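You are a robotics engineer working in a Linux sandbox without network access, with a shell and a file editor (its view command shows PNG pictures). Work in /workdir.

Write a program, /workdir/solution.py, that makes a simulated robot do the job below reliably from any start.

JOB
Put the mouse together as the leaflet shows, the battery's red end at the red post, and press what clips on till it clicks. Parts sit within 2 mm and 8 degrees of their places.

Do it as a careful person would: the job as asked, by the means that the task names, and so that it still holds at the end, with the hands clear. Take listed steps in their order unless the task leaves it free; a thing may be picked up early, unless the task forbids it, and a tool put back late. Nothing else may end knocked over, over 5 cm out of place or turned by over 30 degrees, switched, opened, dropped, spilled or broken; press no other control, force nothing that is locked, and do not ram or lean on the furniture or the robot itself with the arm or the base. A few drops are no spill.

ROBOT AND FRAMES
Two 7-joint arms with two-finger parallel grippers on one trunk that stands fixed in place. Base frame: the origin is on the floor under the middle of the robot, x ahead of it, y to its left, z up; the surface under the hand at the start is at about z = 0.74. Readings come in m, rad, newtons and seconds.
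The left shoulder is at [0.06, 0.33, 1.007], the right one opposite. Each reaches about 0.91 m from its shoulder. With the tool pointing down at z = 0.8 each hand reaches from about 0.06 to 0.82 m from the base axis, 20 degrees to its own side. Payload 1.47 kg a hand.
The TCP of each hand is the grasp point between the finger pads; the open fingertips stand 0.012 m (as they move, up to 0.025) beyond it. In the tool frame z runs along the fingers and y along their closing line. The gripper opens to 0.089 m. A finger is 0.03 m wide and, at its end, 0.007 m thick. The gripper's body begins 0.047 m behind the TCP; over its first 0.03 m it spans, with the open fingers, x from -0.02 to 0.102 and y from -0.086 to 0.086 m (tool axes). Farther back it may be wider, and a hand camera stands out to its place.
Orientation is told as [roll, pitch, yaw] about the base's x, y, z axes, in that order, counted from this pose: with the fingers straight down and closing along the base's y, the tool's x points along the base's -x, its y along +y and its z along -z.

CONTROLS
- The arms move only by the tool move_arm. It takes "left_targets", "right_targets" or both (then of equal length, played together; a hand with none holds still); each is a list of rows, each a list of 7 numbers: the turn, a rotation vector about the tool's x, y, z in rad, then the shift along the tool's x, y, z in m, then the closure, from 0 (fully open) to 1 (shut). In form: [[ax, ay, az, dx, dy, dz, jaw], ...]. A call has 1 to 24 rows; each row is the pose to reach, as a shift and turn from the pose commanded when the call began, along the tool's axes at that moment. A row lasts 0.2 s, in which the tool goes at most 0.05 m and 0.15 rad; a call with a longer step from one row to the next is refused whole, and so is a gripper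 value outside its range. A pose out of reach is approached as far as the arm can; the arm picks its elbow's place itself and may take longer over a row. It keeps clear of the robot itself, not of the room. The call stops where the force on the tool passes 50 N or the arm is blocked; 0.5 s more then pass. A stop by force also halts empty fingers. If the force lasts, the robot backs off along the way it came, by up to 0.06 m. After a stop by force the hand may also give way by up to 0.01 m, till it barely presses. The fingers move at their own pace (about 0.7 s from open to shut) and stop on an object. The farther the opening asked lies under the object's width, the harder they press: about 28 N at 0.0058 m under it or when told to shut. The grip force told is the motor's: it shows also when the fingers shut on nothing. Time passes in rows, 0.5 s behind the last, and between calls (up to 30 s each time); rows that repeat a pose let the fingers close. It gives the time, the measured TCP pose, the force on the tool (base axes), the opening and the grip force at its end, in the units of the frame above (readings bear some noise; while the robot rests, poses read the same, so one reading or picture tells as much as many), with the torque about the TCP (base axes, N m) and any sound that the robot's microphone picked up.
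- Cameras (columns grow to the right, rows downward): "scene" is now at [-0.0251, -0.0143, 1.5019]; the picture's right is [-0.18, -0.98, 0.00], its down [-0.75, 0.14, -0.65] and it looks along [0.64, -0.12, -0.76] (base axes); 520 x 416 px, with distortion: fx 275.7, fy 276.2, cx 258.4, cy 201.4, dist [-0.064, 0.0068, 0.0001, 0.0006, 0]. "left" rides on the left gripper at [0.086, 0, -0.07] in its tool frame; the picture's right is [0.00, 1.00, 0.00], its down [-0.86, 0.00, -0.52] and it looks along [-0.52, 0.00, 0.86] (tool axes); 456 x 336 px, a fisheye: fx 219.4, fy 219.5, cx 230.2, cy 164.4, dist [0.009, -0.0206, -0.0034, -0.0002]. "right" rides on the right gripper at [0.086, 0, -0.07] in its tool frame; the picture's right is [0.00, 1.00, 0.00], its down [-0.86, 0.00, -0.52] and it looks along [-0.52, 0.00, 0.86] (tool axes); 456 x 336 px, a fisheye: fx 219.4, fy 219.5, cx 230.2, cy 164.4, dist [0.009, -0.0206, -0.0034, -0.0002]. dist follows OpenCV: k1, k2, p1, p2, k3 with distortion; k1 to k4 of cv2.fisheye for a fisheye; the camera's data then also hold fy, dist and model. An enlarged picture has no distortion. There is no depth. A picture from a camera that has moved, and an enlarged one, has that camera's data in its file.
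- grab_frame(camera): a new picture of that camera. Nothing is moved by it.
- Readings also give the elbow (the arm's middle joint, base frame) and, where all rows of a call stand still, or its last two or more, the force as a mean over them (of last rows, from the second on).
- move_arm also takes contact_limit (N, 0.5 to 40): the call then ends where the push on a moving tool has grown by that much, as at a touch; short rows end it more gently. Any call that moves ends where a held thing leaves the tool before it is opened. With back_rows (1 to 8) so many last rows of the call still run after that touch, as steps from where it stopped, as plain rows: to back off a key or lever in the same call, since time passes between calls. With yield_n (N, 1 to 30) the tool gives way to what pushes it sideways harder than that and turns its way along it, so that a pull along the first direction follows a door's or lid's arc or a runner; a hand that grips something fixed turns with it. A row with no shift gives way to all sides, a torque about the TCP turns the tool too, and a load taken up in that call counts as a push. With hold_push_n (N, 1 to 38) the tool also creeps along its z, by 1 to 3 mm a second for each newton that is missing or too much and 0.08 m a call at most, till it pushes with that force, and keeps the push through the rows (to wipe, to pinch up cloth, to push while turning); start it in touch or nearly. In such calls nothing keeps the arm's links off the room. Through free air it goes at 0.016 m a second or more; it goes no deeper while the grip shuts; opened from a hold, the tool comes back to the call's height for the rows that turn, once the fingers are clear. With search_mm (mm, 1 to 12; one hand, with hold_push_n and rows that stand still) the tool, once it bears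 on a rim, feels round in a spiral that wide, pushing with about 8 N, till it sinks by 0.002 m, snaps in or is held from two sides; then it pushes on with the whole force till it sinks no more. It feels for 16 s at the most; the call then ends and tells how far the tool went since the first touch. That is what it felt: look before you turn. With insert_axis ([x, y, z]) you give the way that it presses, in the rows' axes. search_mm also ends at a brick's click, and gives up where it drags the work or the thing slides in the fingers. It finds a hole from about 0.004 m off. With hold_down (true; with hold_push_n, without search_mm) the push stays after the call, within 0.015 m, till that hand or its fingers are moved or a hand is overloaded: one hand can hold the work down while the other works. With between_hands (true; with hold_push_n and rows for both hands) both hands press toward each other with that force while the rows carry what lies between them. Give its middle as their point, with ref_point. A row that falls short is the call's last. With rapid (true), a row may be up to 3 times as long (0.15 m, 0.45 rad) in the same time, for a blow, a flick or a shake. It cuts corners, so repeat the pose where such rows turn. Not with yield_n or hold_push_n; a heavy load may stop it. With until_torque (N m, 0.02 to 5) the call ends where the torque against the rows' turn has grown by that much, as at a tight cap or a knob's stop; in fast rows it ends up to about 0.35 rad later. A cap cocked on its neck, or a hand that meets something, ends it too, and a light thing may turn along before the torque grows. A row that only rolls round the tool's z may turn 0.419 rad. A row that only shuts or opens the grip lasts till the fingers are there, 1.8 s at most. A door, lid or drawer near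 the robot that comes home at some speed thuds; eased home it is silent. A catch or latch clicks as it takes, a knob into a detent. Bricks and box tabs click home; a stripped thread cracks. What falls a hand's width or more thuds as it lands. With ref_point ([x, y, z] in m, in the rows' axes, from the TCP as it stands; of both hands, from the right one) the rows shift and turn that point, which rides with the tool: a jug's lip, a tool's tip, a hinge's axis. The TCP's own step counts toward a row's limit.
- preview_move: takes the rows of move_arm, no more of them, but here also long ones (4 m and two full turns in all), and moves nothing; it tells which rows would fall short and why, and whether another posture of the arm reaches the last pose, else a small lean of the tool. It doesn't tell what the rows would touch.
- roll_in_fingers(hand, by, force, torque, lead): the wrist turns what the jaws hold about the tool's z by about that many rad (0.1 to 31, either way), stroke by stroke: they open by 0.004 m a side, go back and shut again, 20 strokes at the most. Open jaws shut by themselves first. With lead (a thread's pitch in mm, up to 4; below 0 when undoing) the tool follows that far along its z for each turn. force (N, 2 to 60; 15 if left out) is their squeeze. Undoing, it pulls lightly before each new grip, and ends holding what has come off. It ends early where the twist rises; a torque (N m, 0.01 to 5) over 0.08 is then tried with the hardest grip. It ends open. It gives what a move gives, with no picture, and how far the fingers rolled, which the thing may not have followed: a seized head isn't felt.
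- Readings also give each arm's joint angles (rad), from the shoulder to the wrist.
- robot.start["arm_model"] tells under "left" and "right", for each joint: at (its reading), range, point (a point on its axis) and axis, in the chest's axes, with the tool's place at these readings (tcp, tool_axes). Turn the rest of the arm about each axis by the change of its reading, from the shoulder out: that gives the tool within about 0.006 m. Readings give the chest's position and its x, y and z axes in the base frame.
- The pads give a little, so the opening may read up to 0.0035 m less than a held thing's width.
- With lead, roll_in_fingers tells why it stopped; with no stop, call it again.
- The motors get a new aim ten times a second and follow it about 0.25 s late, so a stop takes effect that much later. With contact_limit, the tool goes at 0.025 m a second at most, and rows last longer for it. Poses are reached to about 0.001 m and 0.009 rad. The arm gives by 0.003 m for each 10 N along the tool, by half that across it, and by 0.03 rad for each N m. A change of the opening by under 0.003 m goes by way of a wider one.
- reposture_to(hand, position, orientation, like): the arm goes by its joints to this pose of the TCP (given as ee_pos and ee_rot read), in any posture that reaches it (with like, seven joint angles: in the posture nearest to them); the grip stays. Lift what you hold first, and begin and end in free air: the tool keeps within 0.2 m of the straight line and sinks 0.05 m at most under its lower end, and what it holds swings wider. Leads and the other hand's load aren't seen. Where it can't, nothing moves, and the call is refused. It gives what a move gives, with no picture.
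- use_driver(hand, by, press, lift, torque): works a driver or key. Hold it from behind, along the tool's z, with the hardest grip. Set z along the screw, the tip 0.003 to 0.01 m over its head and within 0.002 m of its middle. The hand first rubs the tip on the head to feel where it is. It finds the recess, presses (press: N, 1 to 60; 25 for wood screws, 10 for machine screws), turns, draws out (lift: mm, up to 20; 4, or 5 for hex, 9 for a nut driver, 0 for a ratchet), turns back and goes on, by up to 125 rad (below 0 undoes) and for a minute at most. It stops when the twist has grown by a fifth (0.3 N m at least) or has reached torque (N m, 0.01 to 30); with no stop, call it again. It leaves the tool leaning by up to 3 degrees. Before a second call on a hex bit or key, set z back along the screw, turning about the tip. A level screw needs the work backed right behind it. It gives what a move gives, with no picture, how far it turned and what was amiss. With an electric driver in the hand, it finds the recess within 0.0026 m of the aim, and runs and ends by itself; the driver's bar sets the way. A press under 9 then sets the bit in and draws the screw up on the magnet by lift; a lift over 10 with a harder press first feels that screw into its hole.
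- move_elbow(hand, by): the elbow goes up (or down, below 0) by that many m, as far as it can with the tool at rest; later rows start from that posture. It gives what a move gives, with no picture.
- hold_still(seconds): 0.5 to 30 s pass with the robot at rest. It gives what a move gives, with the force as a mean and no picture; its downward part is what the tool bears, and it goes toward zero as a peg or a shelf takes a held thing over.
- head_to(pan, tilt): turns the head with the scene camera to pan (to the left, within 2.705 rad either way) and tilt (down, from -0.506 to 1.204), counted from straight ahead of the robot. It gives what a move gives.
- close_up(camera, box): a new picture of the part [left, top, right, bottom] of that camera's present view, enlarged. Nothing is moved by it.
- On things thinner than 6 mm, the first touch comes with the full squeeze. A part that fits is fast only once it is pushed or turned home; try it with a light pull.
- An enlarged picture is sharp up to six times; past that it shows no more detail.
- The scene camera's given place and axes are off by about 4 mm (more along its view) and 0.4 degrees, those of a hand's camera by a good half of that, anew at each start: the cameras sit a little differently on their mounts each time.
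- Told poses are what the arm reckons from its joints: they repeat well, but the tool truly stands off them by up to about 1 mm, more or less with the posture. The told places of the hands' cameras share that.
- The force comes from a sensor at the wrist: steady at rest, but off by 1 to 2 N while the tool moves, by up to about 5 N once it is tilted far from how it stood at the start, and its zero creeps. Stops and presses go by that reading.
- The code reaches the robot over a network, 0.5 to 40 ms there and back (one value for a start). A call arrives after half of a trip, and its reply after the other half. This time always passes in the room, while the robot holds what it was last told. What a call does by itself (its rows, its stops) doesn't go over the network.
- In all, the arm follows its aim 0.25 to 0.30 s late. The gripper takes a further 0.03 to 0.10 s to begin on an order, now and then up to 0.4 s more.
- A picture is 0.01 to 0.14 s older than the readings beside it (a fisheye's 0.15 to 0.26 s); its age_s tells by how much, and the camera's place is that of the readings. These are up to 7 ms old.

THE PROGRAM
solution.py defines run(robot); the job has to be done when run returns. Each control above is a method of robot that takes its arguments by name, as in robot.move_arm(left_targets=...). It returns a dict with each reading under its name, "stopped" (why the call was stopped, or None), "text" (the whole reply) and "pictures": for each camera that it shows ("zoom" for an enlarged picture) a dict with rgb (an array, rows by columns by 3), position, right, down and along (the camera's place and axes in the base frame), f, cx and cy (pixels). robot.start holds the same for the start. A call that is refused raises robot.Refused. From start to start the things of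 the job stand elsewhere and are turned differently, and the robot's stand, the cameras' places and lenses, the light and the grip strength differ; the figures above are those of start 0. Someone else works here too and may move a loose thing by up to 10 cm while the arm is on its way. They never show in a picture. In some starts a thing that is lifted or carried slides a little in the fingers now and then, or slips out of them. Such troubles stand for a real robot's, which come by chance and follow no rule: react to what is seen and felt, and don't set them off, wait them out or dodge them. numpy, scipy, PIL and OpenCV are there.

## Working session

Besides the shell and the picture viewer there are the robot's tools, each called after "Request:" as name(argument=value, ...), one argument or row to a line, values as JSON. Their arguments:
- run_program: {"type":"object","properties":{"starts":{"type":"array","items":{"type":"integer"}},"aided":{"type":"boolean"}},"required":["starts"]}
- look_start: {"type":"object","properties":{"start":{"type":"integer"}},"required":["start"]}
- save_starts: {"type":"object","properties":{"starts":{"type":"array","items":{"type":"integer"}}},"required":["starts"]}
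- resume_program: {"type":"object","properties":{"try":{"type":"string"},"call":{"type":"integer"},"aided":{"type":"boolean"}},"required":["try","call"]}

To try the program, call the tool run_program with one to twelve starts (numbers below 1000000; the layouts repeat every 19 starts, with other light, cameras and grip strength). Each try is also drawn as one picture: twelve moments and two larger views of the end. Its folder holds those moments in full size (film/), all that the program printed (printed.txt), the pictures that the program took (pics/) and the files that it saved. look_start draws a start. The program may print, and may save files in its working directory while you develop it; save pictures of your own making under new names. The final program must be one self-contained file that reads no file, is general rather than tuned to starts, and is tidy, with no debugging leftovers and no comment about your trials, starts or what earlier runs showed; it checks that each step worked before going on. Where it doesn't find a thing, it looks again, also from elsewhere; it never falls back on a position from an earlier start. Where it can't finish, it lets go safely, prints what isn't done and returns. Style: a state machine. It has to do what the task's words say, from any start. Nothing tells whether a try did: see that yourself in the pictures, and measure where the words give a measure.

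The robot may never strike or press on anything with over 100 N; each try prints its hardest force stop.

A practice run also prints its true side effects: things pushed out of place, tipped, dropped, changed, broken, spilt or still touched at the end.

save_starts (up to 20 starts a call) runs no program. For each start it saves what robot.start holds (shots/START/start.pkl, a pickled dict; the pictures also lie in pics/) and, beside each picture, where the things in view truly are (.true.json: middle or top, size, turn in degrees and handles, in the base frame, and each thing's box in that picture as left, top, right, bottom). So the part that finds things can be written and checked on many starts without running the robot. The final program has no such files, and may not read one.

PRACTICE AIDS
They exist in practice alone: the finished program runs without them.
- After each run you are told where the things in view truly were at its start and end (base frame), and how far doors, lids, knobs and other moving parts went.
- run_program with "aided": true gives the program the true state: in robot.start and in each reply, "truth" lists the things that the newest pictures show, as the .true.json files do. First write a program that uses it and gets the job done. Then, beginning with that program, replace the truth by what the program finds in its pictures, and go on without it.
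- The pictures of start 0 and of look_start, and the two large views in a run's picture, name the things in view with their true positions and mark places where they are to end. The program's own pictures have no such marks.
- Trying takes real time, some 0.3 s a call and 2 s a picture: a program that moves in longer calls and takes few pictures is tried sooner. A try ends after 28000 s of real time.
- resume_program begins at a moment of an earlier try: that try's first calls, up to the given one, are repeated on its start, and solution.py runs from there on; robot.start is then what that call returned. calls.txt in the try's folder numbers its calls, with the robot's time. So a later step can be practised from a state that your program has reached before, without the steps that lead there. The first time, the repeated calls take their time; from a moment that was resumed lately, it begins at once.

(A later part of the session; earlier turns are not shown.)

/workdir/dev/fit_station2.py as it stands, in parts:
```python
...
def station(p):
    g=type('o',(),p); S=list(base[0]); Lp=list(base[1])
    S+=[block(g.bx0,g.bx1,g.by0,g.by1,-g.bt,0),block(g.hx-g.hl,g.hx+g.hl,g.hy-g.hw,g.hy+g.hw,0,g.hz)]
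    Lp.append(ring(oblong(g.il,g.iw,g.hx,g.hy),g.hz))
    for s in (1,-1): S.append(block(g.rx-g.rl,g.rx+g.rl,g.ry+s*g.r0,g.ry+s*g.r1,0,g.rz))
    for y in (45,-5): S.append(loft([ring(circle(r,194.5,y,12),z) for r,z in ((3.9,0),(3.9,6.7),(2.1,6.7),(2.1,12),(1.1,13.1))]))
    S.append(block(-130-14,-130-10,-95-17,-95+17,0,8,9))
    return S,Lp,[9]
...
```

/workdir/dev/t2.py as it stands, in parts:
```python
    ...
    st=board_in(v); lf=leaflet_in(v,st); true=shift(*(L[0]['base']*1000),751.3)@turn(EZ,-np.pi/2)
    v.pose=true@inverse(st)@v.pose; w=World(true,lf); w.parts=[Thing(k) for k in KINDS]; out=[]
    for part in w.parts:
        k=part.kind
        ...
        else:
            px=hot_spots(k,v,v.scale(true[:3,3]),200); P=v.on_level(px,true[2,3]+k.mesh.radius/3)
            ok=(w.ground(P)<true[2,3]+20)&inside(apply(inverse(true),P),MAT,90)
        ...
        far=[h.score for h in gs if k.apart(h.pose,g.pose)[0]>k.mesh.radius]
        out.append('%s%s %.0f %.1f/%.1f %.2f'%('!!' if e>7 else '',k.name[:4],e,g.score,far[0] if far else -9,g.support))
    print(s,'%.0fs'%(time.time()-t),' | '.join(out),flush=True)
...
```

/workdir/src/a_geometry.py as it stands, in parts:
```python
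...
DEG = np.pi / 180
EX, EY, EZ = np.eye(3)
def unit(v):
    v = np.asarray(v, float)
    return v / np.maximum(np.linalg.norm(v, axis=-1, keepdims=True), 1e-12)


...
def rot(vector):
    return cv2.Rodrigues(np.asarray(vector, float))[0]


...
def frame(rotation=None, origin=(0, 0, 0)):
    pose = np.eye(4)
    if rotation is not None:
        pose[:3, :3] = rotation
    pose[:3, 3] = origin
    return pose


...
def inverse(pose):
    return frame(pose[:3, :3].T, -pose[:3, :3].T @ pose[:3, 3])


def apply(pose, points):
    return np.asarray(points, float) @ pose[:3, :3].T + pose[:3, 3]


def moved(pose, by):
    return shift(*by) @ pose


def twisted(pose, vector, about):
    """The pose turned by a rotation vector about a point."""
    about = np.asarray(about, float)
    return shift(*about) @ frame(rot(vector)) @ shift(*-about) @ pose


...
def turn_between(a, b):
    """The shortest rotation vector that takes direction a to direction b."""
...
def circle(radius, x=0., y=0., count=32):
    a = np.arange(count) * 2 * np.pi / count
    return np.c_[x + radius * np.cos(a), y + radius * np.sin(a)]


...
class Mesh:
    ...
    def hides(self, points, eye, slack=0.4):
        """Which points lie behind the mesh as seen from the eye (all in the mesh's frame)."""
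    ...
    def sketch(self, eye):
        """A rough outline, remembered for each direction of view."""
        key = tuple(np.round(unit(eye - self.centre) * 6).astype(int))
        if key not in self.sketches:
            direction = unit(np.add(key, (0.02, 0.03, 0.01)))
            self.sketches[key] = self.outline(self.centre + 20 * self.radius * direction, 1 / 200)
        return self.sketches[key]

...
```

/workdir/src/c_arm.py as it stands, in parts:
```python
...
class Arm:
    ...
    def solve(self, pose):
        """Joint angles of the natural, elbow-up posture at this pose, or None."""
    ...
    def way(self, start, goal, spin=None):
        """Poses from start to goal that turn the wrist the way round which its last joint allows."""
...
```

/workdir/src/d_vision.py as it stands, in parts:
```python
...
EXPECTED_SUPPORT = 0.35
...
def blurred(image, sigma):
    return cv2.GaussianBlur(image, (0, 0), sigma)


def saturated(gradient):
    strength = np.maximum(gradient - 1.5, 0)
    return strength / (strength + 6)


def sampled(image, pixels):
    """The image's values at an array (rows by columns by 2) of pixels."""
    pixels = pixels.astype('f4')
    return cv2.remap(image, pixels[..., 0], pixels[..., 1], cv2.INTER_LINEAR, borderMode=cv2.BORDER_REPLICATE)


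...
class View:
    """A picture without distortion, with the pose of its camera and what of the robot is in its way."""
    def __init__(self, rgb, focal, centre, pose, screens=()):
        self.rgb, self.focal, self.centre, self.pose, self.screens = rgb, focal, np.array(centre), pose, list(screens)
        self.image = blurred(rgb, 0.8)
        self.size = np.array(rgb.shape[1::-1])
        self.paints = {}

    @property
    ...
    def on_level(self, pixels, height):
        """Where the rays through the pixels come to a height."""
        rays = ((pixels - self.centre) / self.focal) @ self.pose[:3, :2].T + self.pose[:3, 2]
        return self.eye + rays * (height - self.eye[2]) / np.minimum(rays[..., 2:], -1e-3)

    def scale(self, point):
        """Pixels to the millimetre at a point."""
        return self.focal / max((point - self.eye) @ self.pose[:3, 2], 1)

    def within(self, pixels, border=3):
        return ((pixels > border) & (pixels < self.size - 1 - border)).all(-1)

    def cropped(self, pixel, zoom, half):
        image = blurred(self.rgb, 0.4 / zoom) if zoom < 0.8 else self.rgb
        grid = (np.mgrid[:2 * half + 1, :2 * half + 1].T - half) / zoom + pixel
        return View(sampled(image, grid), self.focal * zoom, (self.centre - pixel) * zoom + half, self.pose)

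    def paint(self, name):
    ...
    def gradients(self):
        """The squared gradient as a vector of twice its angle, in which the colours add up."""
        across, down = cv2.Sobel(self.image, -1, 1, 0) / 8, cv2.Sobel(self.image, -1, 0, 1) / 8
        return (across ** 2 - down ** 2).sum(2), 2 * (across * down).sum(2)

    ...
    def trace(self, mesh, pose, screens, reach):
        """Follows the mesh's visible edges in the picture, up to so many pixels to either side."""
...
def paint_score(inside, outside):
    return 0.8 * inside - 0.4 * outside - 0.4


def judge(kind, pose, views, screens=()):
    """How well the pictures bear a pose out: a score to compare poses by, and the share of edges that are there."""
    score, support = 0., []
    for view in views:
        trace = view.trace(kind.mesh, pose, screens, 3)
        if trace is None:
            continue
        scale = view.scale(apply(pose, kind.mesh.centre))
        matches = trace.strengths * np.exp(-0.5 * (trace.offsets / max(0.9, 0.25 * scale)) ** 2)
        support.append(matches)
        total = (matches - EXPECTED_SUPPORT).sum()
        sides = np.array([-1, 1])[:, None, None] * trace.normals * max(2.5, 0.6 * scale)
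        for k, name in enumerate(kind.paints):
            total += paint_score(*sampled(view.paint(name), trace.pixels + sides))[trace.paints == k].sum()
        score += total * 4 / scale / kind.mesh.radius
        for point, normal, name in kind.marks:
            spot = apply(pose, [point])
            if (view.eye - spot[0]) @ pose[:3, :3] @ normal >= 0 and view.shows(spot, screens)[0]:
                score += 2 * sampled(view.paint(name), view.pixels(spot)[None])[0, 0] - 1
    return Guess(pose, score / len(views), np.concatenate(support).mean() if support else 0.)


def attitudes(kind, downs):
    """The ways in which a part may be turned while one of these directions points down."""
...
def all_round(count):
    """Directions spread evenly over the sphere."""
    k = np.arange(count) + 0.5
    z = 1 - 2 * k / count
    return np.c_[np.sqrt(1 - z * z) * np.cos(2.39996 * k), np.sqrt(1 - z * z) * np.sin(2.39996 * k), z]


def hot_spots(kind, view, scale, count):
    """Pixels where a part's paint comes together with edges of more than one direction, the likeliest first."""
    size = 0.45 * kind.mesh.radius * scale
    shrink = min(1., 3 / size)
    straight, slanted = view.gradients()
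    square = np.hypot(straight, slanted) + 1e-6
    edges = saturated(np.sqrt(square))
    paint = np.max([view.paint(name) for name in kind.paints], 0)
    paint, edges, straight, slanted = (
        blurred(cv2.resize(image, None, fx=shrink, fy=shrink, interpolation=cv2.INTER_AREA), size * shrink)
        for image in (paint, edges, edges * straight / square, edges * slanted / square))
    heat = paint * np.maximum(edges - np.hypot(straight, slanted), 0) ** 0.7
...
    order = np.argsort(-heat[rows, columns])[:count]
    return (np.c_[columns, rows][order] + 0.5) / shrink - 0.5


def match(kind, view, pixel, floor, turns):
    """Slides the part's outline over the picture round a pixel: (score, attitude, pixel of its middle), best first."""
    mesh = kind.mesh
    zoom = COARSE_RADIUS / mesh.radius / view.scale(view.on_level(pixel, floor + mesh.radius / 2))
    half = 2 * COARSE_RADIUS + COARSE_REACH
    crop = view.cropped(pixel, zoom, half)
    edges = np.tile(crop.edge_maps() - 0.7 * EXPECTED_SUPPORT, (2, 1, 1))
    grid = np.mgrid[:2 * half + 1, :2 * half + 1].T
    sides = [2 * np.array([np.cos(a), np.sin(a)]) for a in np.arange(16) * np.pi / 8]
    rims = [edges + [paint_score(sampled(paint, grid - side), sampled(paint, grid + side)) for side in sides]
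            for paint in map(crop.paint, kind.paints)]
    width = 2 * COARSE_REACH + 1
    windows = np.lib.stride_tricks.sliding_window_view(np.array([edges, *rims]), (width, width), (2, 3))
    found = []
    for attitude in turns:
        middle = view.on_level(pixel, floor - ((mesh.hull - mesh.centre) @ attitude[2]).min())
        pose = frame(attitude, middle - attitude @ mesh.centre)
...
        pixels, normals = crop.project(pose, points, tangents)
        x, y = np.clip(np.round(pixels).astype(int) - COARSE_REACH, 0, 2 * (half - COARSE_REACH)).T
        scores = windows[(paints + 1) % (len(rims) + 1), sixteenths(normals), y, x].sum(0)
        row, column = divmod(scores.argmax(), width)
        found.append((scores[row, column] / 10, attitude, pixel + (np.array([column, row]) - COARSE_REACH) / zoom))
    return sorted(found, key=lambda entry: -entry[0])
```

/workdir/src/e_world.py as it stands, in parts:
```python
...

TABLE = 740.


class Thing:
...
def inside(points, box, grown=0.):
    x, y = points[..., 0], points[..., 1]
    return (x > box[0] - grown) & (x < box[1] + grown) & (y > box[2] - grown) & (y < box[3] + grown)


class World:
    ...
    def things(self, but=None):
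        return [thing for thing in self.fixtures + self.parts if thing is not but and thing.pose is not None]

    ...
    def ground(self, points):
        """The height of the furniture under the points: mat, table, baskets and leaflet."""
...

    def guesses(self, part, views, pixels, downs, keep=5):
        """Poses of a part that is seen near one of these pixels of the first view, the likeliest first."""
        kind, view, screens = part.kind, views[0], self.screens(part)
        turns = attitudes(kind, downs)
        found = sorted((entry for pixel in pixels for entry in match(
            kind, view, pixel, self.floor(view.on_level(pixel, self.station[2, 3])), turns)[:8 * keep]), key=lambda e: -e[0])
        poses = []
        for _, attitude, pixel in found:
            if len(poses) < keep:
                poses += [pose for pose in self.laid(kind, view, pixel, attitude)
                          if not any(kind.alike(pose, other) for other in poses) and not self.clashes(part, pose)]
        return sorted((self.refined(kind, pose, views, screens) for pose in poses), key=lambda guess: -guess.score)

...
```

View /workdir/pics/m.png

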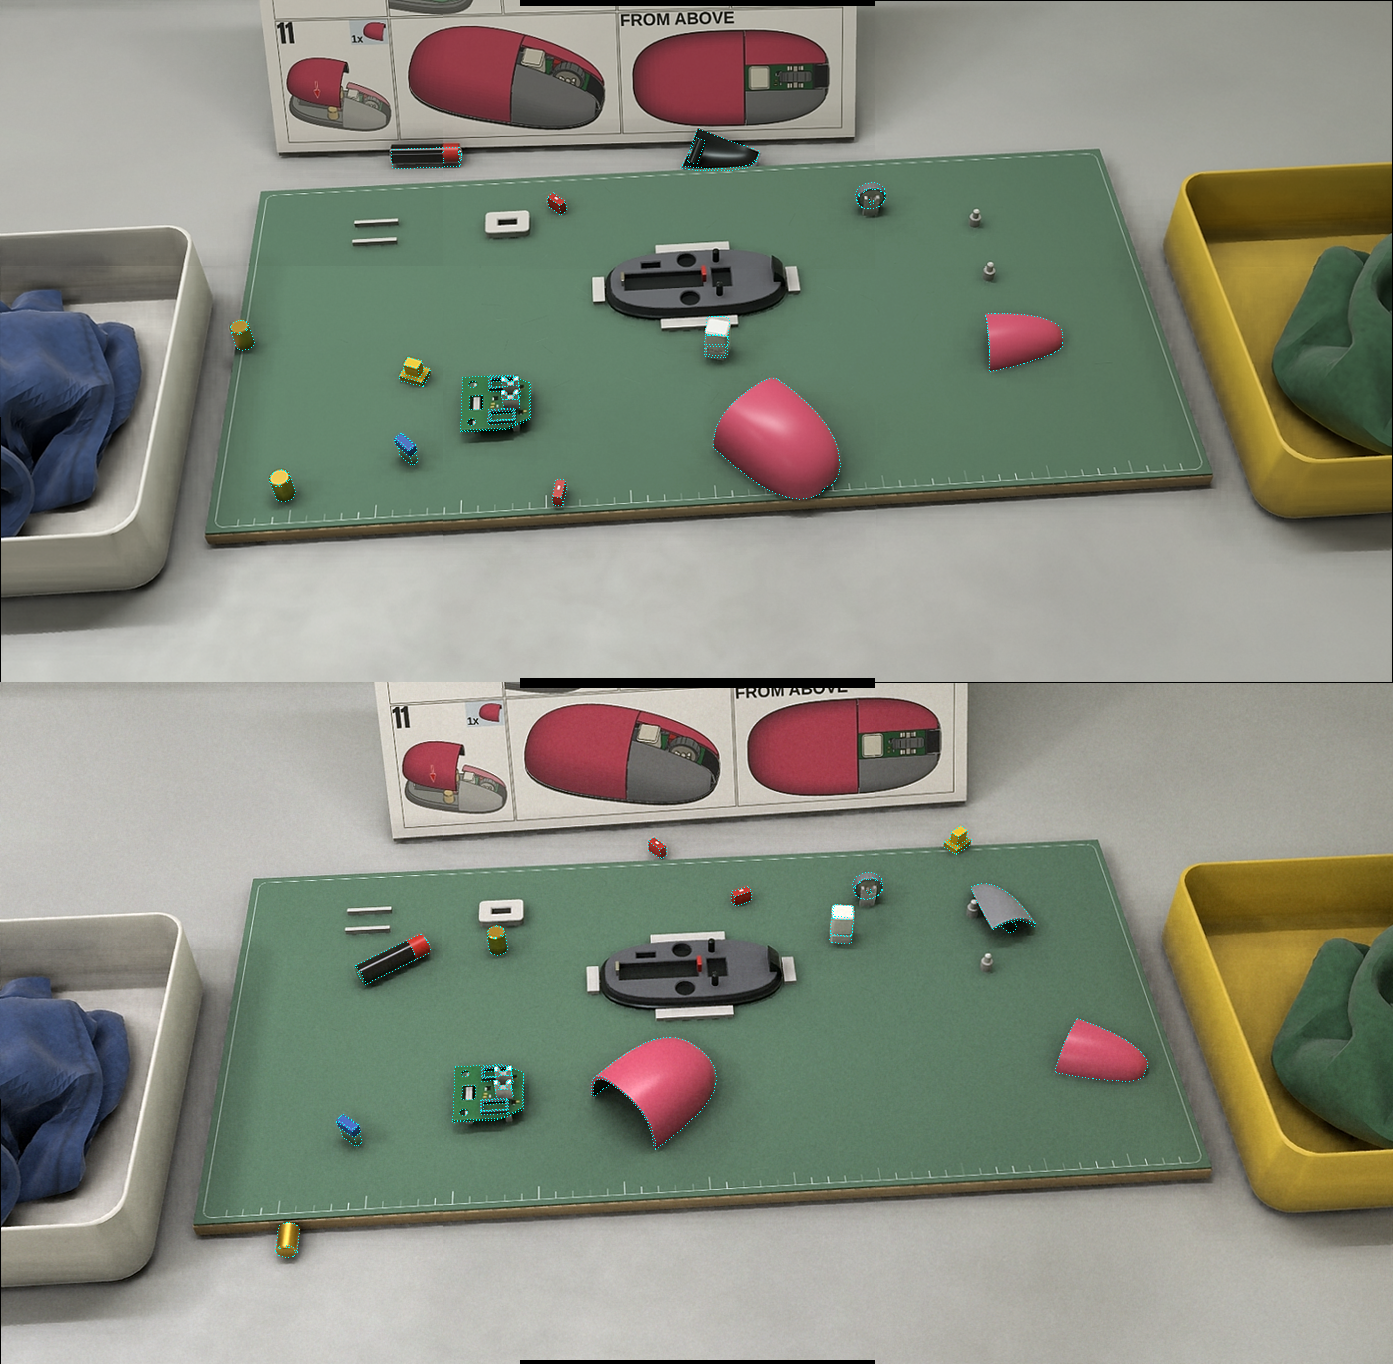

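```bash
cd /workdir && python3 - <<'EOF'
p='/workdir/src/d_vision.py'; s=open(p).read()
old=s[s.index("def hot_spots"):s.index("def match(")]
s=s.replace(old,'''def hot_spots(kind, view, scale, mask, count):
    """Pixels where a part's paint stands out or meets with edges of more than one direction."""
    size = 0.45 * kind.mesh.radius * scale
    shrink = min(1., 3 / size)

    def soft(image, sigma=size):
        return blurred(cv2.resize(image * mask, None, fx=shrink, fy=shrink, interpolation=cv2.INTER_AREA), sigma * shrink)

    straight, slanted = view.gradients()
    square = np.hypot(straight, slanted) + 1e-6
    edges = saturated(np.sqrt(square))
    corners = np.maximum(soft(edges) - np.hypot(soft(edges * straight / square), soft(edges * slanted / square)), 0)
    paint = np.max([view.paint(name) for name in kind.paints], 0)
    own = np.max([view.paint(name) for name in kind.paints if name != 'black'], 0)
    spots = []
    for heat in ((soft(own) - 0.7 * soft(own, 3 * size)) * corners ** 0.2, soft(paint) * corners ** 0.7):
        rows, columns = np.nonzero((heat == cv2.dilate(heat, np.ones((5, 5)))) & (heat > 0.005))
        order = np.argsort(-heat[rows, columns])[:count]
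        spots += [spot for spot in (np.c_[columns, rows][order] + 0.5) / shrink - 0.5
                  if all(np.linalg.norm(spot - other) > 0.6 * size for other in spots)]
    return spots


''')
open(p,'w').write(s)
p='/workdir/src/e_world.py'; s=open(p).read()
old=s[s.index("    def guesses("):s.index("        turns = attitudes(kind, downs)")]
s=s.replace(old,'''    def open_ground(self, view, part):
        """A mask of where a picture shows the mat or the table round it, and none of the other things."""
        pixels = np.mgrid[:view.size[0]:4, :view.size[1]:4].T + 1.5
        level = self.station[2, 3]
        free = inside(apply(inverse(self.station), view.on_level(pixels, level)), MAT, ROAM)
        for height in (0, BASKET_HEIGHT - 1):
            free &= self.ground(view.on_level(pixels, level + height)) < level + max(height, 25)
        mask = cv2.resize(free.astype('f4'), tuple(view.size), interpolation=cv2.INTER_NEAREST)
        for thing in self.things(part):
            if view.within(view.pixels(thing.middle), -200):
                outline = cv2.convexHull(view.pixels(apply(thing.pose, thing.kind.mesh.hull)).astype('i4'))
                cv2.polylines(cv2.fillPoly(mask, [outline], 0), [outline], True, 0, 3)
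        return mask

    def guesses(self, part, views, pixels, downs, keep=8):
        """Poses of a part that is seen near one of these pixels of the first view, the likeliest first."""
        kind, view, screens = part.kind, views[0], self.screens(part)
''')
s=s.replace("TABLE = 740.\n","TABLE = 740.\nROAM = 150.  # how far from the mat a part is looked for\n")
open(p,'w').write(s)
p='/workdir/dev/t2.py'; s=open(p).read()
old=s[s.index("            px=hot_spots"):s.index("        g=gs[0]")]
s=s.replace(old,"""            px=hot_spots(k,v,v.scale(true[:3,3]),w.open_ground(v,part),8)
            gs=w.guesses(part,[v],px,k.downs)
            if gs[0].score<1.8: gs=sorted(gs+w.guesses(part,[v],px,all_round(30),keep=12),key=lambda g:-g.score)
""").replace("out.append(","(e>6 or g.score<2) and out.append(")
open(p,'w').write(s)
EOF
python3 dev/t2.py 8 13 11 15 0 1 2 3 4 5 6 7 9 10 12 14 16 17 18
```

```text
8 7s 
13 7s !!grey 171 1.7/1.5 0.60
11 7s batt 3 1.9/-0.0 0.66 | !!grey 160 1.8/1.6 0.61 | !!spee 7 3.4/-9.0 0.46
15 7s batt 1 1.9/-0.9 0.63 | !!grey 401 1.4/1.2 0.59
0 4s 
1 5s batt 6 2.0/0.1 0.75 | !!micr 105 2.0/-9.0 0.61
2 4s 
3 4s spee 1 1.9/-9.0 0.47
4 4s 
5 9s palm 1 1.8/-9.0 0.72 | !!grey 214 1.8/1.4 0.62 | spee 1 1.5/-9.0 0.46
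6 4s 
7 6s batt 4 1.6/-0.8 0.67
9 7s batt 4 1.3/-0.2 0.49
10 4s !!batt 10 3.2/-9.0 0.75 | grey 1 1.8/0.0 0.60
12 5s batt 2 2.0/-0.7 0.65
14 8s !!batt 11 1.7/-9.0 0.61 | !!grey 496 1.3/1.2 0.51
16 8s batt 1 1.7/0.4 0.58 | grey 5 1.7/-1.0 0.50
17 6s scro 0 1.8/-9.0 0.54 | batt 2 1.7/-0.1 0.62
18 7s batt 1 1.7/0.3 0.59 | grey 1 1.1/-1.4 0.56 | spee 6 2.8/2.7 0.61
```

View /workdir/pics/m.png

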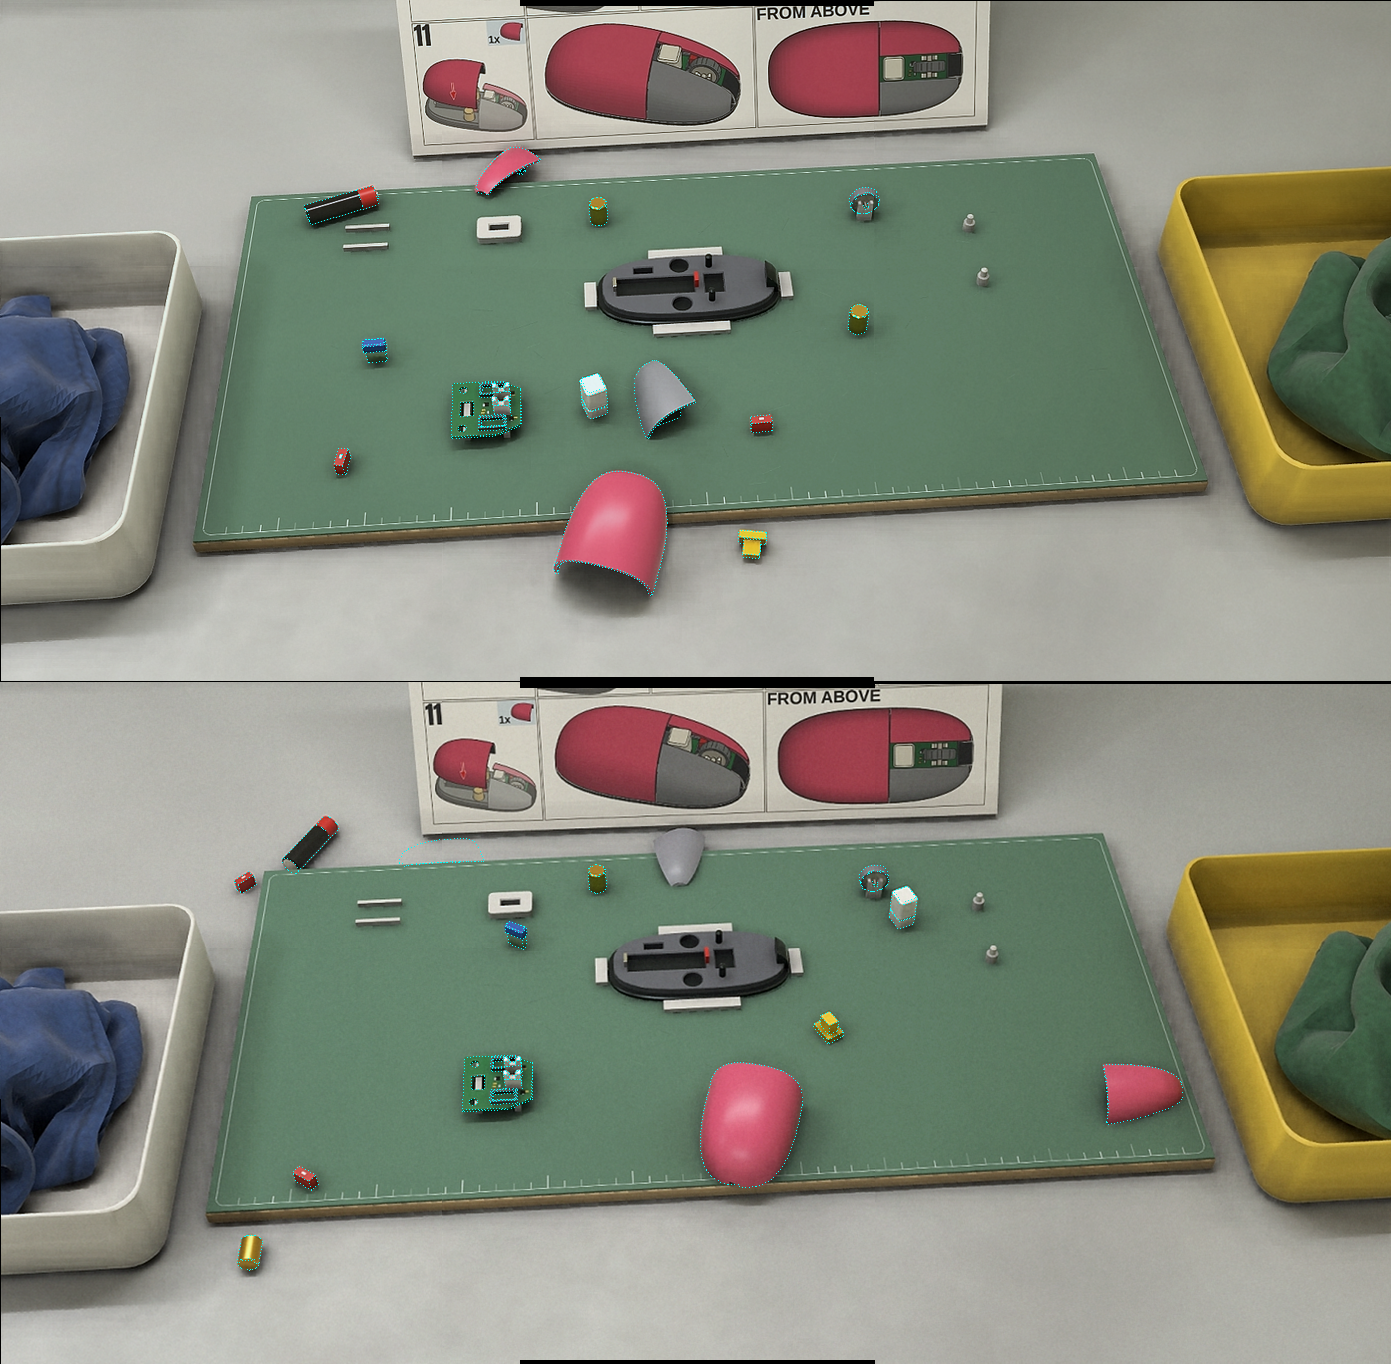

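```bash
cd /workdir && python3 - <<'EOF'
p='/workdir/src/d_vision.py'; s=open(p).read()
s=s.replace("""        self.paints = {}
""","""        self.paints, self.telling = {}, np.ones(rgb.shape[:2], 'f4')
""")
s=s.replace("""        return View(sampled(image, grid), self.focal * zoom, (self.centre - pixel) * zoom + half, self.pose)
""","""        crop = View(sampled(image, grid), self.focal * zoom, (self.centre - pixel) * zoom + half, self.pose)
        crop.telling = sampled(self.telling, grid)
        return crop

    def discount(self, mesh, pose):
        \"\"\"Marks the edges of a piece of furniture, which tell nothing of a part.\"\"\"
        points = apply(pose, mesh.outline(apply(inverse(pose), self.eye), 2 / self.focal)[0])
        for point in points[self.within(self.pixels(points))]:
            cv2.circle(self.telling, np.round(self.pixels(point)).astype(int), int(2.5 + self.scale(point) / 2), 0, -1)
""")
s=s.replace("total = (matches - EXPECTED_SUPPORT).sum()","marks = matches - EXPECTED_SUPPORT")
s=s.replace("total += paint_score(*sampled(view.paint(name), trace.pixels + sides))[trace.paints == k].sum()","marks += paint_score(*sampled(view.paint(name), trace.pixels + sides)) * (trace.paints == k)")
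s=s.replace("score += total * 4 /","marks = np.minimum(marks, marks * sampled(view.telling, trace.pixels[None])[0])\n        score += marks.sum() * 4 /")
s=s.replace("marks = matches","credit = matches").replace("marks += paint","credit += paint").replace("marks = np.minimum(marks, marks *","credit = np.minimum(credit, credit *").replace("score += marks.sum()","score += credit.sum()")
s=s.replace("""    windows = np.lib.stride_tricks.sliding_window_view(np.array([edges, *rims]), (width, width), (2, 3))
""","""    credit = np.array([edges, *rims])
    windows = np.lib.stride_tricks.sliding_window_view(np.minimum(credit, credit * crop.telling), (width, width), (2, 3))
""")
s=s.replace("    edges = saturated(np.sqrt(square))\n","    edges = saturated(np.sqrt(square)) * view.telling\n")
open(p,'w').write(s)
p='/workdir/dev/t2.py'; s=open(p).read()
s=s.replace("; out=[]\n","; out=[]; v.discount(PROJECT_BOARD,true); v.discount(LEAFLET,true@lf@LEAFLET_LEAN)\n")
open(p,'w').write(s)
EOF
python3 dev/t2.py 1 14 8 13 11 15 0  2 3 4 5 6 7 9 10 12 16 17 18
```

```text
1 6s batt 6 2.0/-0.9 0.75 | !!micr 105 2.0/-9.0 0.61 | spee 2 1.9/-9.0 0.53
14 8s batt 2 1.6/1.1 0.57 | !!grey 496 1.3/1.2 0.51
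8 7s batt 1 1.7/0.3 0.61
13 6s !!grey 385 1.0/0.9 0.50
11 8s !!batt 9 1.7/-0.3 0.53 | !!grey 348 0.9/0.7 0.48 | !!spee 7 3.4/-9.0 0.46
15 6s batt 1 1.9/1.5 0.63 | !!grey 15 0.8/0.1 0.52
0 5s 
2 5s 
3 12s palm 2 1.8/-9.0 0.73 | grey 1 1.7/1.2 0.59 | !!spee 9 1.9/-9.0 0.49
4 6s 
5 13s palm 1 1.7/-9.0 0.72 | grey 0 1.6/0.6 0.60 | spee 1 1.5/-9.0 0.46
6 7s 
7 8s batt 4 1.6/-0.8 0.67
9 9s batt 4 1.2/-0.3 0.49
10 9s grey 1 1.8/0.5 0.60 | micr 1 1.7/-9.0 0.67
12 11s batt 2 2.0/-0.7 0.66 | !!rece 20 3.1/2.9 0.63 | spee 1 1.7/0.8 0.55
16 11s batt 1 1.7/0.4 0.58 | grey 5 1.7/-9.0 0.50 | spee 2 1.9/-9.0 0.55
17 7s scro 0 1.8/-9.0 0.54 | batt 1 1.2/-0.1 0.61
18 9s batt 1 1.7/-0.4 0.59 | grey 1 1.3/-1.3 0.58
```

View /workdir/pics/m.png

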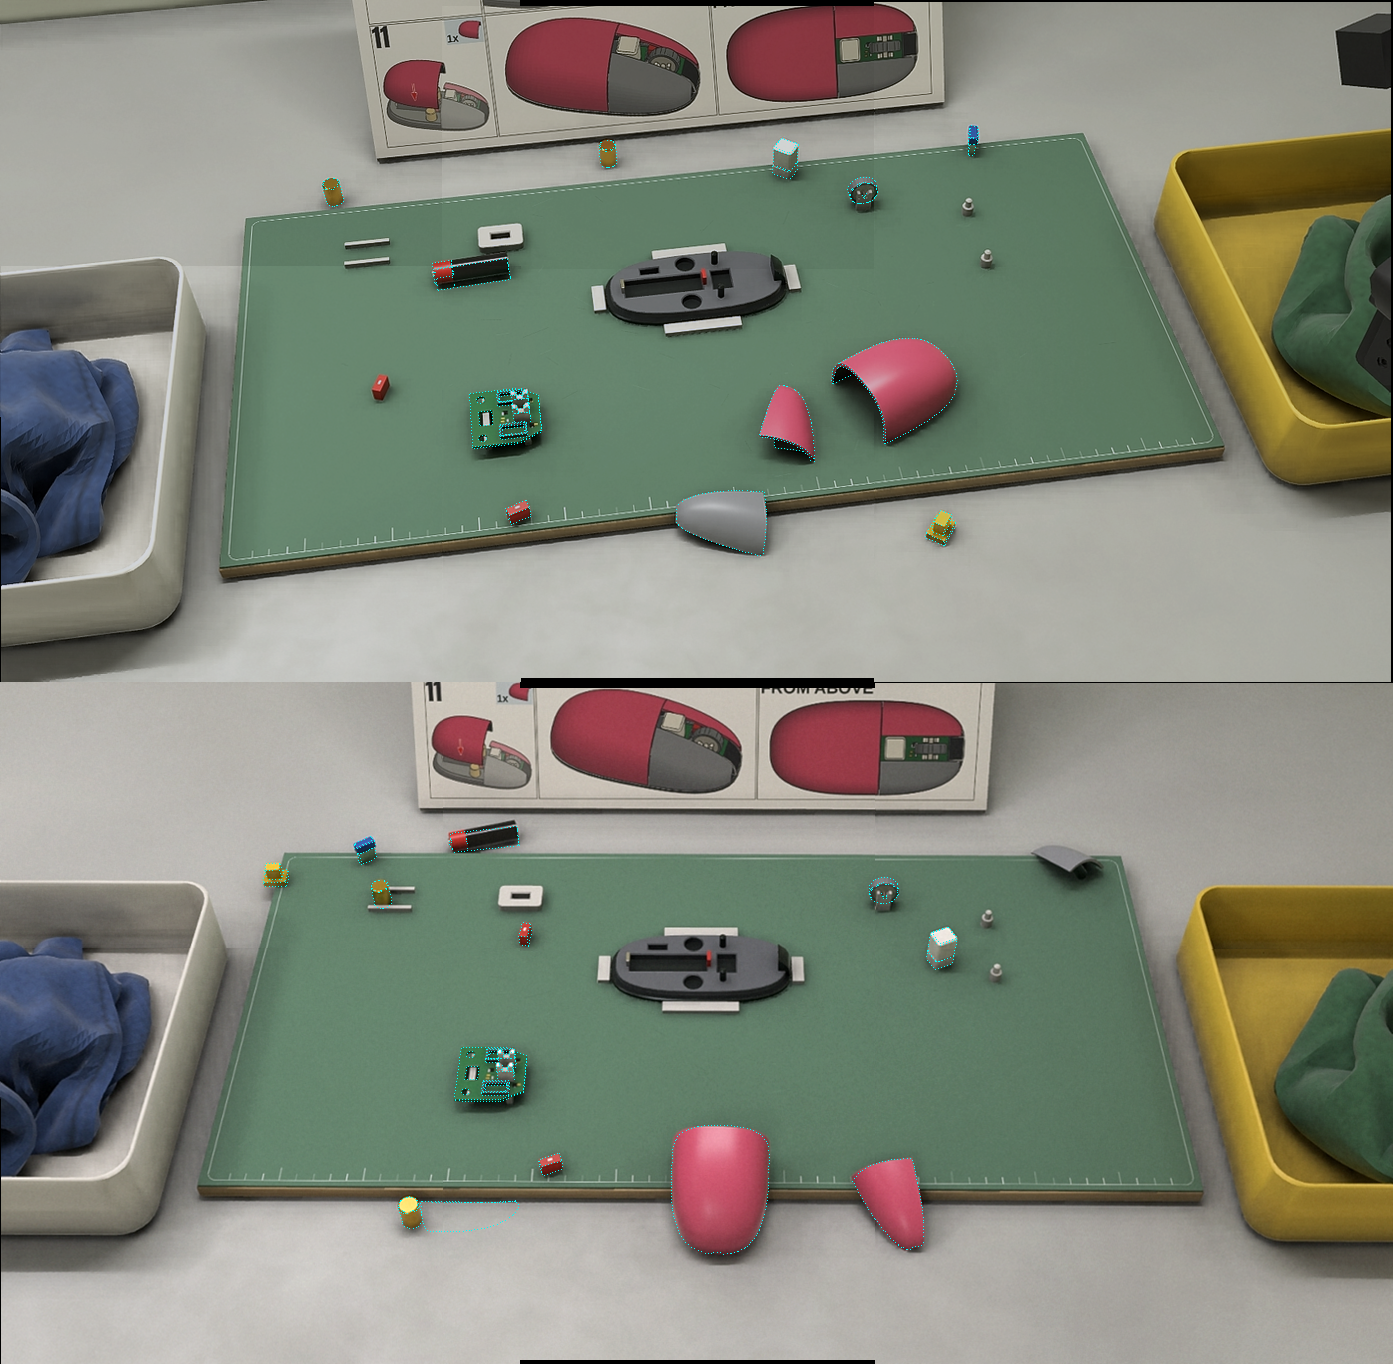

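```bash
cd /workdir && cat > src/d_vision.py <<'EOF'


# ---------------------------------------------------------------- pictures

MAT_COLOUR = np.array([96., 125., 103.])
COARSE_RADIUS, COARSE_REACH = 20, 14

Trace = collections.namedtuple('Trace', 'points pixels normals paints offsets strengths')
Guess = collections.namedtuple('Guess', 'pose score')


def mat_pixels(rgb):
    red, green, blue = rgb.astype('f4').transpose(2, 0, 1)
    return (green > 1.12 * red) & (green > 1.12 * blue) & (green < 1.55 * red) & (green > 30)


def blurred(image, sigma):
    return cv2.GaussianBlur(image, (0, 0), sigma)


def sampled(image, pixels):
    """The image's values at an array (rows by columns by 2) of pixels."""
    pixels = pixels.astype('f4')
    return cv2.remap(image, pixels[..., 0], pixels[..., 1], cv2.INTER_LINEAR, borderMode=cv2.BORDER_REPLICATE)


def sixteenths(directions):
    return np.round(np.arctan2(directions[:, 1], directions[:, 0]) * 8 / np.pi).astype(int) % 16


def credit(edge, inside=None, outside=None):
    """What a point of an outline adds to a pose's score, by the edge there and the paint on its two sides."""
    return edge - 0.3 if inside is None else edge * (0.5 + 1.2 * inside - 0.3 * outside) - 0.5


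class View:
    """A picture without distortion, with the pose of its camera and what of the robot is in its way."""

    def __init__(self, rgb, focal, centre, pose, screens=()):
        self.rgb, self.focal, self.centre, self.pose, self.screens = rgb, focal, np.array(centre), pose, list(screens)
        self.image = blurred(rgb, 0.8)
        self.size = np.array(rgb.shape[1::-1])
        self.grain = 0.5 + 0.5 * np.median(np.linalg.norm(self.image[::4, 2::4] - self.image[::4, :-2:4], axis=2))
        self.paints, self.telling = {}, np.ones(rgb.shape[:2], 'f4')

    @property
    def eye(self):
        return self.pose[:3, 3]

    def pixels(self, points):
        seen = (points - self.eye) @ self.pose[:3, :3]
        return self.centre + self.focal * seen[..., :2] / np.maximum(seen[..., 2:], 1)

    def on_level(self, pixels, height):
        """Where the rays through the pixels come to a height."""
        rays = ((pixels - self.centre) / self.focal) @ self.pose[:3, :2].T + self.pose[:3, 2]
        return self.eye + rays * (height - self.eye[2]) / np.minimum(rays[..., 2:], -1e-3)

    def scale(self, point):
        """Pixels to the millimetre at a point."""
        return self.focal / max((point - self.eye) @ self.pose[:3, 2], 1)

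    def within(self, pixels, border=3):
        return ((pixels > border) & (pixels < self.size - 1 - border)).all(-1)

    def cropped(self, pixel, zoom, half):
        image = blurred(self.rgb, 0.4 / zoom) if zoom < 0.8 else self.rgb
        grid = (np.mgrid[:2 * half + 1, :2 * half + 1].T - half) / zoom + pixel
        crop = View(sampled(image, grid), self.focal * zoom, (self.centre - pixel) * zoom + half, self.pose)
        crop.telling = sampled(self.telling, grid)
        return crop

    def discount(self, mesh, pose):
        """Marks the edges of a piece of furniture, which tell nothing of a part."""
        points = apply(pose, mesh.outline(apply(inverse(pose), self.eye), 2 / self.focal)[0])
        for point in points[self.within(self.pixels(points))]:
            cv2.circle(self.telling, np.round(self.pixels(point)).astype(int), int(2.5 + self.scale(point) / 2), 0.3, -1)

    def paint(self, name):
        """How well each pixel matches a paint, from 0 to 1."""
        if name not in self.paints:
            red, green, blue = np.log(self.image + 8).transpose(2, 0, 1)
            tones = red - green, blue - green, np.maximum(np.maximum(red, green), blue) - np.log(MAT_COLOUR[1] + 8)
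            excess = sum((np.maximum(np.maximum(low - tone, tone - high), 0) / (0.02 + 0.15 * (high - low))) ** 2
                         for tone, (low, high) in zip(tones, PAINTS[name]))
            self.paints[name] = np.exp(-excess).astype('f4')
        return self.paints[name]

    def strength(self, gradient):
        """A gradient as the strength of an edge, from 0 to 1."""
        above = np.maximum(gradient - self.grain, 0)
        return above / (above + 5)

    def gradients(self):
        """The squared gradient as a vector of twice its angle, in which the colours add up."""
        across, down = cv2.Sobel(self.image, -1, 1, 0) / 8, cv2.Sobel(self.image, -1, 0, 1) / 8
        return (across ** 2 - down ** 2).sum(2), 2 * (across * down).sum(2)

    def edge_maps(self):
        """The strength of the edges across each of eight directions."""
        straight, slanted = self.gradients()
        squares = (straight * np.cos(a) + slanted * np.sin(a) for a in np.arange(8) * np.pi / 4)
        return np.array([blurred(self.strength(np.sqrt(np.maximum(square, 0))), 1.1) for square in squares], 'f4')

    def project(self, pose, points, tangents):
        """Pixels of edge points, and the edges' normals in the picture (outward on a rim)."""
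        pixels = self.pixels(apply(pose, points))
        along = unit(self.pixels(apply(pose, points + 0.01 * tangents)) - pixels)
        return pixels, np.c_[-along[:, 1], along[:, 0]]

    def shows(self, points, screens):
        """Which points are in the picture and behind none of the screens, given as (mesh, pose)."""
        shown = self.within(self.pixels(points))
        rays = unit(points - self.eye)
        for mesh, pose in [*screens, *self.screens]:
            middle = apply(pose, mesh.centre) - self.eye
            near = shown & (middle @ middle - (rays @ middle) ** 2 < mesh.radius ** 2)
            if near.any():
                shown[near] = ~mesh.hides(apply(inverse(pose), points[near]), apply(inverse(pose), self.eye), 0.8)
        return shown

    def trace(self, mesh, pose, screens, reach):
        """Follows the mesh's visible edges in the picture, up to so many pixels to either side."""
        points, tangents, paints = mesh.outline(apply(inverse(pose), self.eye), 4 / self.focal)
        shown = self.shows(apply(pose, points), screens)
        if not shown.any():
            return None
        pixels, normals = self.project(pose, points[shown], tangents[shown])
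        steps = np.arange(-reach - 2, reach + 3)
        lines = pixels[:, None] + steps[:, None] * normals[:, None]
        profiles = np.mean([sampled(self.image, lines + k * normals[:, None, ::-1] * [-1, 1]) for k in (-1.5, 0, 1.5)], 0)
        slope = np.linalg.norm(profiles[:, 2:] - profiles[:, :-2], axis=2) / 2
        before, here, after = slope[:, :-2], slope[:, 1:-1], slope[:, 2:]
        peaks = (here >= before) & (here > after)
        offsets = steps[2:-2] + peaks * 0.5 * (before - after) / np.minimum(before - 2 * here + after, -1e-6)
        strengths = peaks * self.strength(here)
        best = np.arange(len(pixels)), (strengths * np.exp(-2 * (offsets / reach) ** 2)).argmax(1)
        return Trace(apply(pose, points[shown]), pixels, normals, paints[shown], offsets[best], strengths[best])

    def sensitivity(self, trace):
        """How far each edge point moves along its normal, in pixels, for each millimetre that it moves in space."""
        seen = (trace.points - self.eye) @ self.pose[:3, :3]
        inward = -(trace.normals * seen[:, :2]).sum(1) / seen[:, 2]
        return self.focal / seen[:, 2:] * np.c_[trace.normals, inward] @ self.pose[:3, :3].T


def robust_step(rows, offsets, strengths, spreads, drift, width):
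    """The change of the unknowns that explains most offsets; each unknown has a spread and has drifted already."""
    change, stiffness = np.zeros(len(spreads)), np.asarray(spreads, float) ** -2
    for widening in (3, 2, 1.4, 1, 1, 1):
        weights = strengths / (1 + ((offsets - rows @ change) / (width * widening)) ** 2) ** 2 / 4
        change = np.linalg.solve(rows.T @ (rows * weights[:, None]) + np.diag(stiffness),
                                 rows.T @ (weights * offsets) - stiffness * drift)
    return change


def fit(mesh, pose, views, screens=(), play=(5, 5, 5, 0.3, 0.3, 0.3), reaches=(8, 5, 4, 3), axes=np.eye(3), wobble=0.1):
    """Moves a pose until the mesh's edges lie on those of the pictures.

    The play tells how far it may shift along the axes and turn about them; each camera may be off by the wobble.
    """
    spreads = np.r_[play, np.full(3 * len(views), wobble)]
    drift = np.zeros(len(spreads))
    for reach in reaches:
        middle, found = apply(pose, mesh.centre), []
        for k, view in enumerate(views):
            own = slice(6 + 3 * k, 9 + 3 * k)
            trace = view.trace(mesh, moved(pose, drift[own]), screens, reach)
            if trace is not None:
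                rows = np.zeros((len(trace.points), len(spreads)))
                rows[:, own] = view.sensitivity(trace)
                rows[:, :6] = np.c_[rows[:, own] @ axes, np.cross(trace.points - middle, rows[:, own]) @ axes]
                found.append((rows, trace.offsets, trace.strengths))
        if not found:
            break
        change = robust_step(*map(np.concatenate, zip(*found)), spreads, drift, 0.3 * reach)
        pose, drift = moved(twisted(pose, axes @ change[3:6], middle), axes @ change[:3]), drift + change
    return pose


def judge(kind, pose, views, screens=()):
    """How well the pictures bear a pose out: 2 and more for a part in plain view, below 0 where it is not."""
    score = 0.
    for view in views:
        trace = view.trace(kind.mesh, pose, screens, 3)
        if trace is None:
            continue
        scale = view.scale(apply(pose, kind.mesh.centre))
        edges = trace.strengths * np.exp(-0.5 * (trace.offsets / max(0.9, 0.25 * scale)) ** 2)
        edges *= sampled(view.telling, trace.pixels[None])[0]
        credits = credit(edges)
        sides = trace.pixels + np.array([-1, 1])[:, None, None] * trace.normals * max(2.5, 0.6 * scale)
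        for k, name in enumerate(kind.paints):
            credits = np.where(trace.paints == k, credit(edges, *sampled(view.paint(name), sides)), credits)
        score += credits.sum() * 4 / scale / kind.mesh.radius
        for point, normal, name in kind.marks:
            spot = apply(pose, [point])
            if (view.eye - spot[0]) @ pose[:3, :3] @ normal >= 0 and view.shows(spot, screens)[0]:
                score += 2 * sampled(view.paint(name), view.pixels(spot)[None])[0, 0] - 1
    return Guess(pose, score / len(views))


def attitudes(kind, downs):
    """The ways in which a part may be turned while one of these directions points down."""
    found = []
    for down in downs:
        level = rot(turn_between(down, -EZ))
        folds = 1 if abs(down @ kind.axis) < 0.99 else 30 if kind.round else len(kind.symmetries)
        found += [rot(EZ * yaw * 12 * DEG) @ level for yaw in range(30 // folds)]
    return found


def all_round(count):
    """Directions spread evenly over the sphere."""
    k = np.arange(count) + 0.5
    z = 1 - 2 * k / count
    return np.c_[np.sqrt(1 - z * z) * np.cos(2.39996 * k), np.sqrt(1 - z * z) * np.sin(2.39996 * k), z]


def hot_spots(kind, view, scale, mask, count):
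    """Pixels where a part's paint stands out or meets with edges of more than one direction."""
    size = 0.45 * kind.mesh.radius * scale
    shrink = min(1., 3 / size)

    def soft(image, sigma=size):
        return blurred(cv2.resize(image * mask, None, fx=shrink, fy=shrink, interpolation=cv2.INTER_AREA), sigma * shrink)

    straight, slanted = view.gradients()
    square = np.hypot(straight, slanted) + 1e-6
    edges = view.strength(np.sqrt(square)) * view.telling
    corners = np.maximum(soft(edges) - np.hypot(soft(edges * straight / square), soft(edges * slanted / square)), 0)
    paint = np.max([view.paint(name) for name in kind.paints], 0)
    own = np.max([view.paint(name) for name in kind.paints if name != 'black'], 0)
    spots = []
    for heat in ((soft(own) - 0.7 * soft(own, 3 * size)) * corners ** 0.2, soft(paint) * corners ** 0.7):
        rows, columns = np.nonzero((heat == cv2.dilate(heat, np.ones((5, 5)))) & (heat > 0.005))
        order = np.argsort(-heat[rows, columns])[:count]
        spots += [spot for spot in (np.c_[columns, rows][order] + 0.5) / shrink - 0.5
                  if all(np.linalg.norm(spot - other) > 0.6 * size for other in spots)]
    return spots


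def match(kind, view, pixel, floor, turns):
    """Slides the part's outline over the picture round a pixel: (score, attitude, pixel of its middle), best first."""
    mesh = kind.mesh
    zoom = COARSE_RADIUS / mesh.radius / view.scale(view.on_level(pixel, floor + mesh.radius / 2))
    half = 2 * COARSE_RADIUS + COARSE_REACH
    crop = view.cropped(pixel, zoom, half)
    edges = np.tile(1.15 * crop.edge_maps() * crop.telling, (2, 1, 1))
    grid = np.mgrid[:2 * half + 1, :2 * half + 1].T
    sides = [2.5 * np.array([np.cos(a), np.sin(a)]) for a in np.arange(16) * np.pi / 8]
    rims = [[credit(edge, sampled(paint, grid - side), sampled(paint, grid + side)) for edge, side in zip(edges, sides)]
            for paint in map(crop.paint, kind.paints)]
    width = 2 * COARSE_REACH + 1
    windows = np.lib.stride_tricks.sliding_window_view(np.array([credit(edges), *rims]), (width, width), (2, 3))
    found = []
    for attitude in turns:
        middle = view.on_level(pixel, floor - ((mesh.hull - mesh.centre) @ attitude[2]).min())
        pose = frame(attitude, middle - attitude @ mesh.centre)
        points, tangents, paints = mesh.sketch((view.eye - pose[:3, 3]) @ attitude)
        pixels, normals = crop.project(pose, points, tangents)
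        x, y = np.clip(np.round(pixels).astype(int) - COARSE_REACH, 0, 2 * (half - COARSE_REACH)).T
        scores = windows[(paints + 1) % (len(rims) + 1), sixteenths(normals), y, x].sum(0)
        row, column = divmod(scores.argmax(), width)
        found.append((scores[row, column] / 10, attitude, pixel + (np.array([column, row]) - COARSE_REACH) / zoom))
    return sorted(found, key=lambda entry: -entry[0])
EOF
python3 - <<'EOF'
p='/workdir/dev/t2.py'; s=open(p).read()
s=s.replace("if gs[0].score<1.8: gs=sorted(gs+w.guesses(part,[v],px,all_round(30),keep=12),key=lambda g:-g.score)","if gs[0].score<2.2: gs=sorted(gs+w.guesses(part,[v],px,all_round(70),keep=16),key=lambda g:-g.score)")
s=s.replace("%.1f/%.1f %.2f'","%.1f/%.1f'").replace(",g.support))","))").replace("(e>6 or g.score<2)","(e>6 or g.score<2.2)")
open(p,'w').write(s)
EOF
python3 dev/t2.py 13 14 8 1 11 15 0  2 3 4 5 6 7 9 10 12 16 17 18
```

```text
13 12s !!grey 386 1.3/0.9
14 20s palm 1 1.6/-9.0 | batt 4 2.0/1.0 | !!grey 437 1.3/1.1
8 14s batt 5 0.7/0.2 | pink 2 1.6/-1.3
1 17s batt 1 1.6/0.2
11 17s batt 4 0.6/0.3 | !!grey 349 1.4/0.8 | spee 6 3.2/-9.0
15 15s batt 2 2.1/0.2 | grey 3 2.2/0.0
0 12s grey 0 1.8/-1.4
2 11s batt 1 2.1/0.4
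3 14s palm 2 1.8/-9.0 | grey 1 1.7/1.4 | !!spee 11 2.4/-9.0
4 9s batt 1 2.0/1.0
5 18s palm 1 1.6/-9.0 | grey 0 1.6/-9.0
6 14s pink 1 2.2/-0.6 | grey 1 2.2/1.4 | !!spee 11 3.0/-9.0
7 11s batt 5 1.8/0.3 | !!micr 208 2.2/2.1
9 14s !!batt 8 1.1/0.2
10 11s grey 1 2.0/0.5 | micr 1 1.5/-9.0
12 15s batt 2 2.1/0.6 | !!rece 20 3.4/3.2 | spee 1 2.0/0.3
16 15s batt 2 1.5/0.2 | grey 3 1.9/-0.8
17 9s batt 1 1.8/1.6
18 13s !!batt 14 0.7/0.0 | grey 1 1.5/-1.7
```

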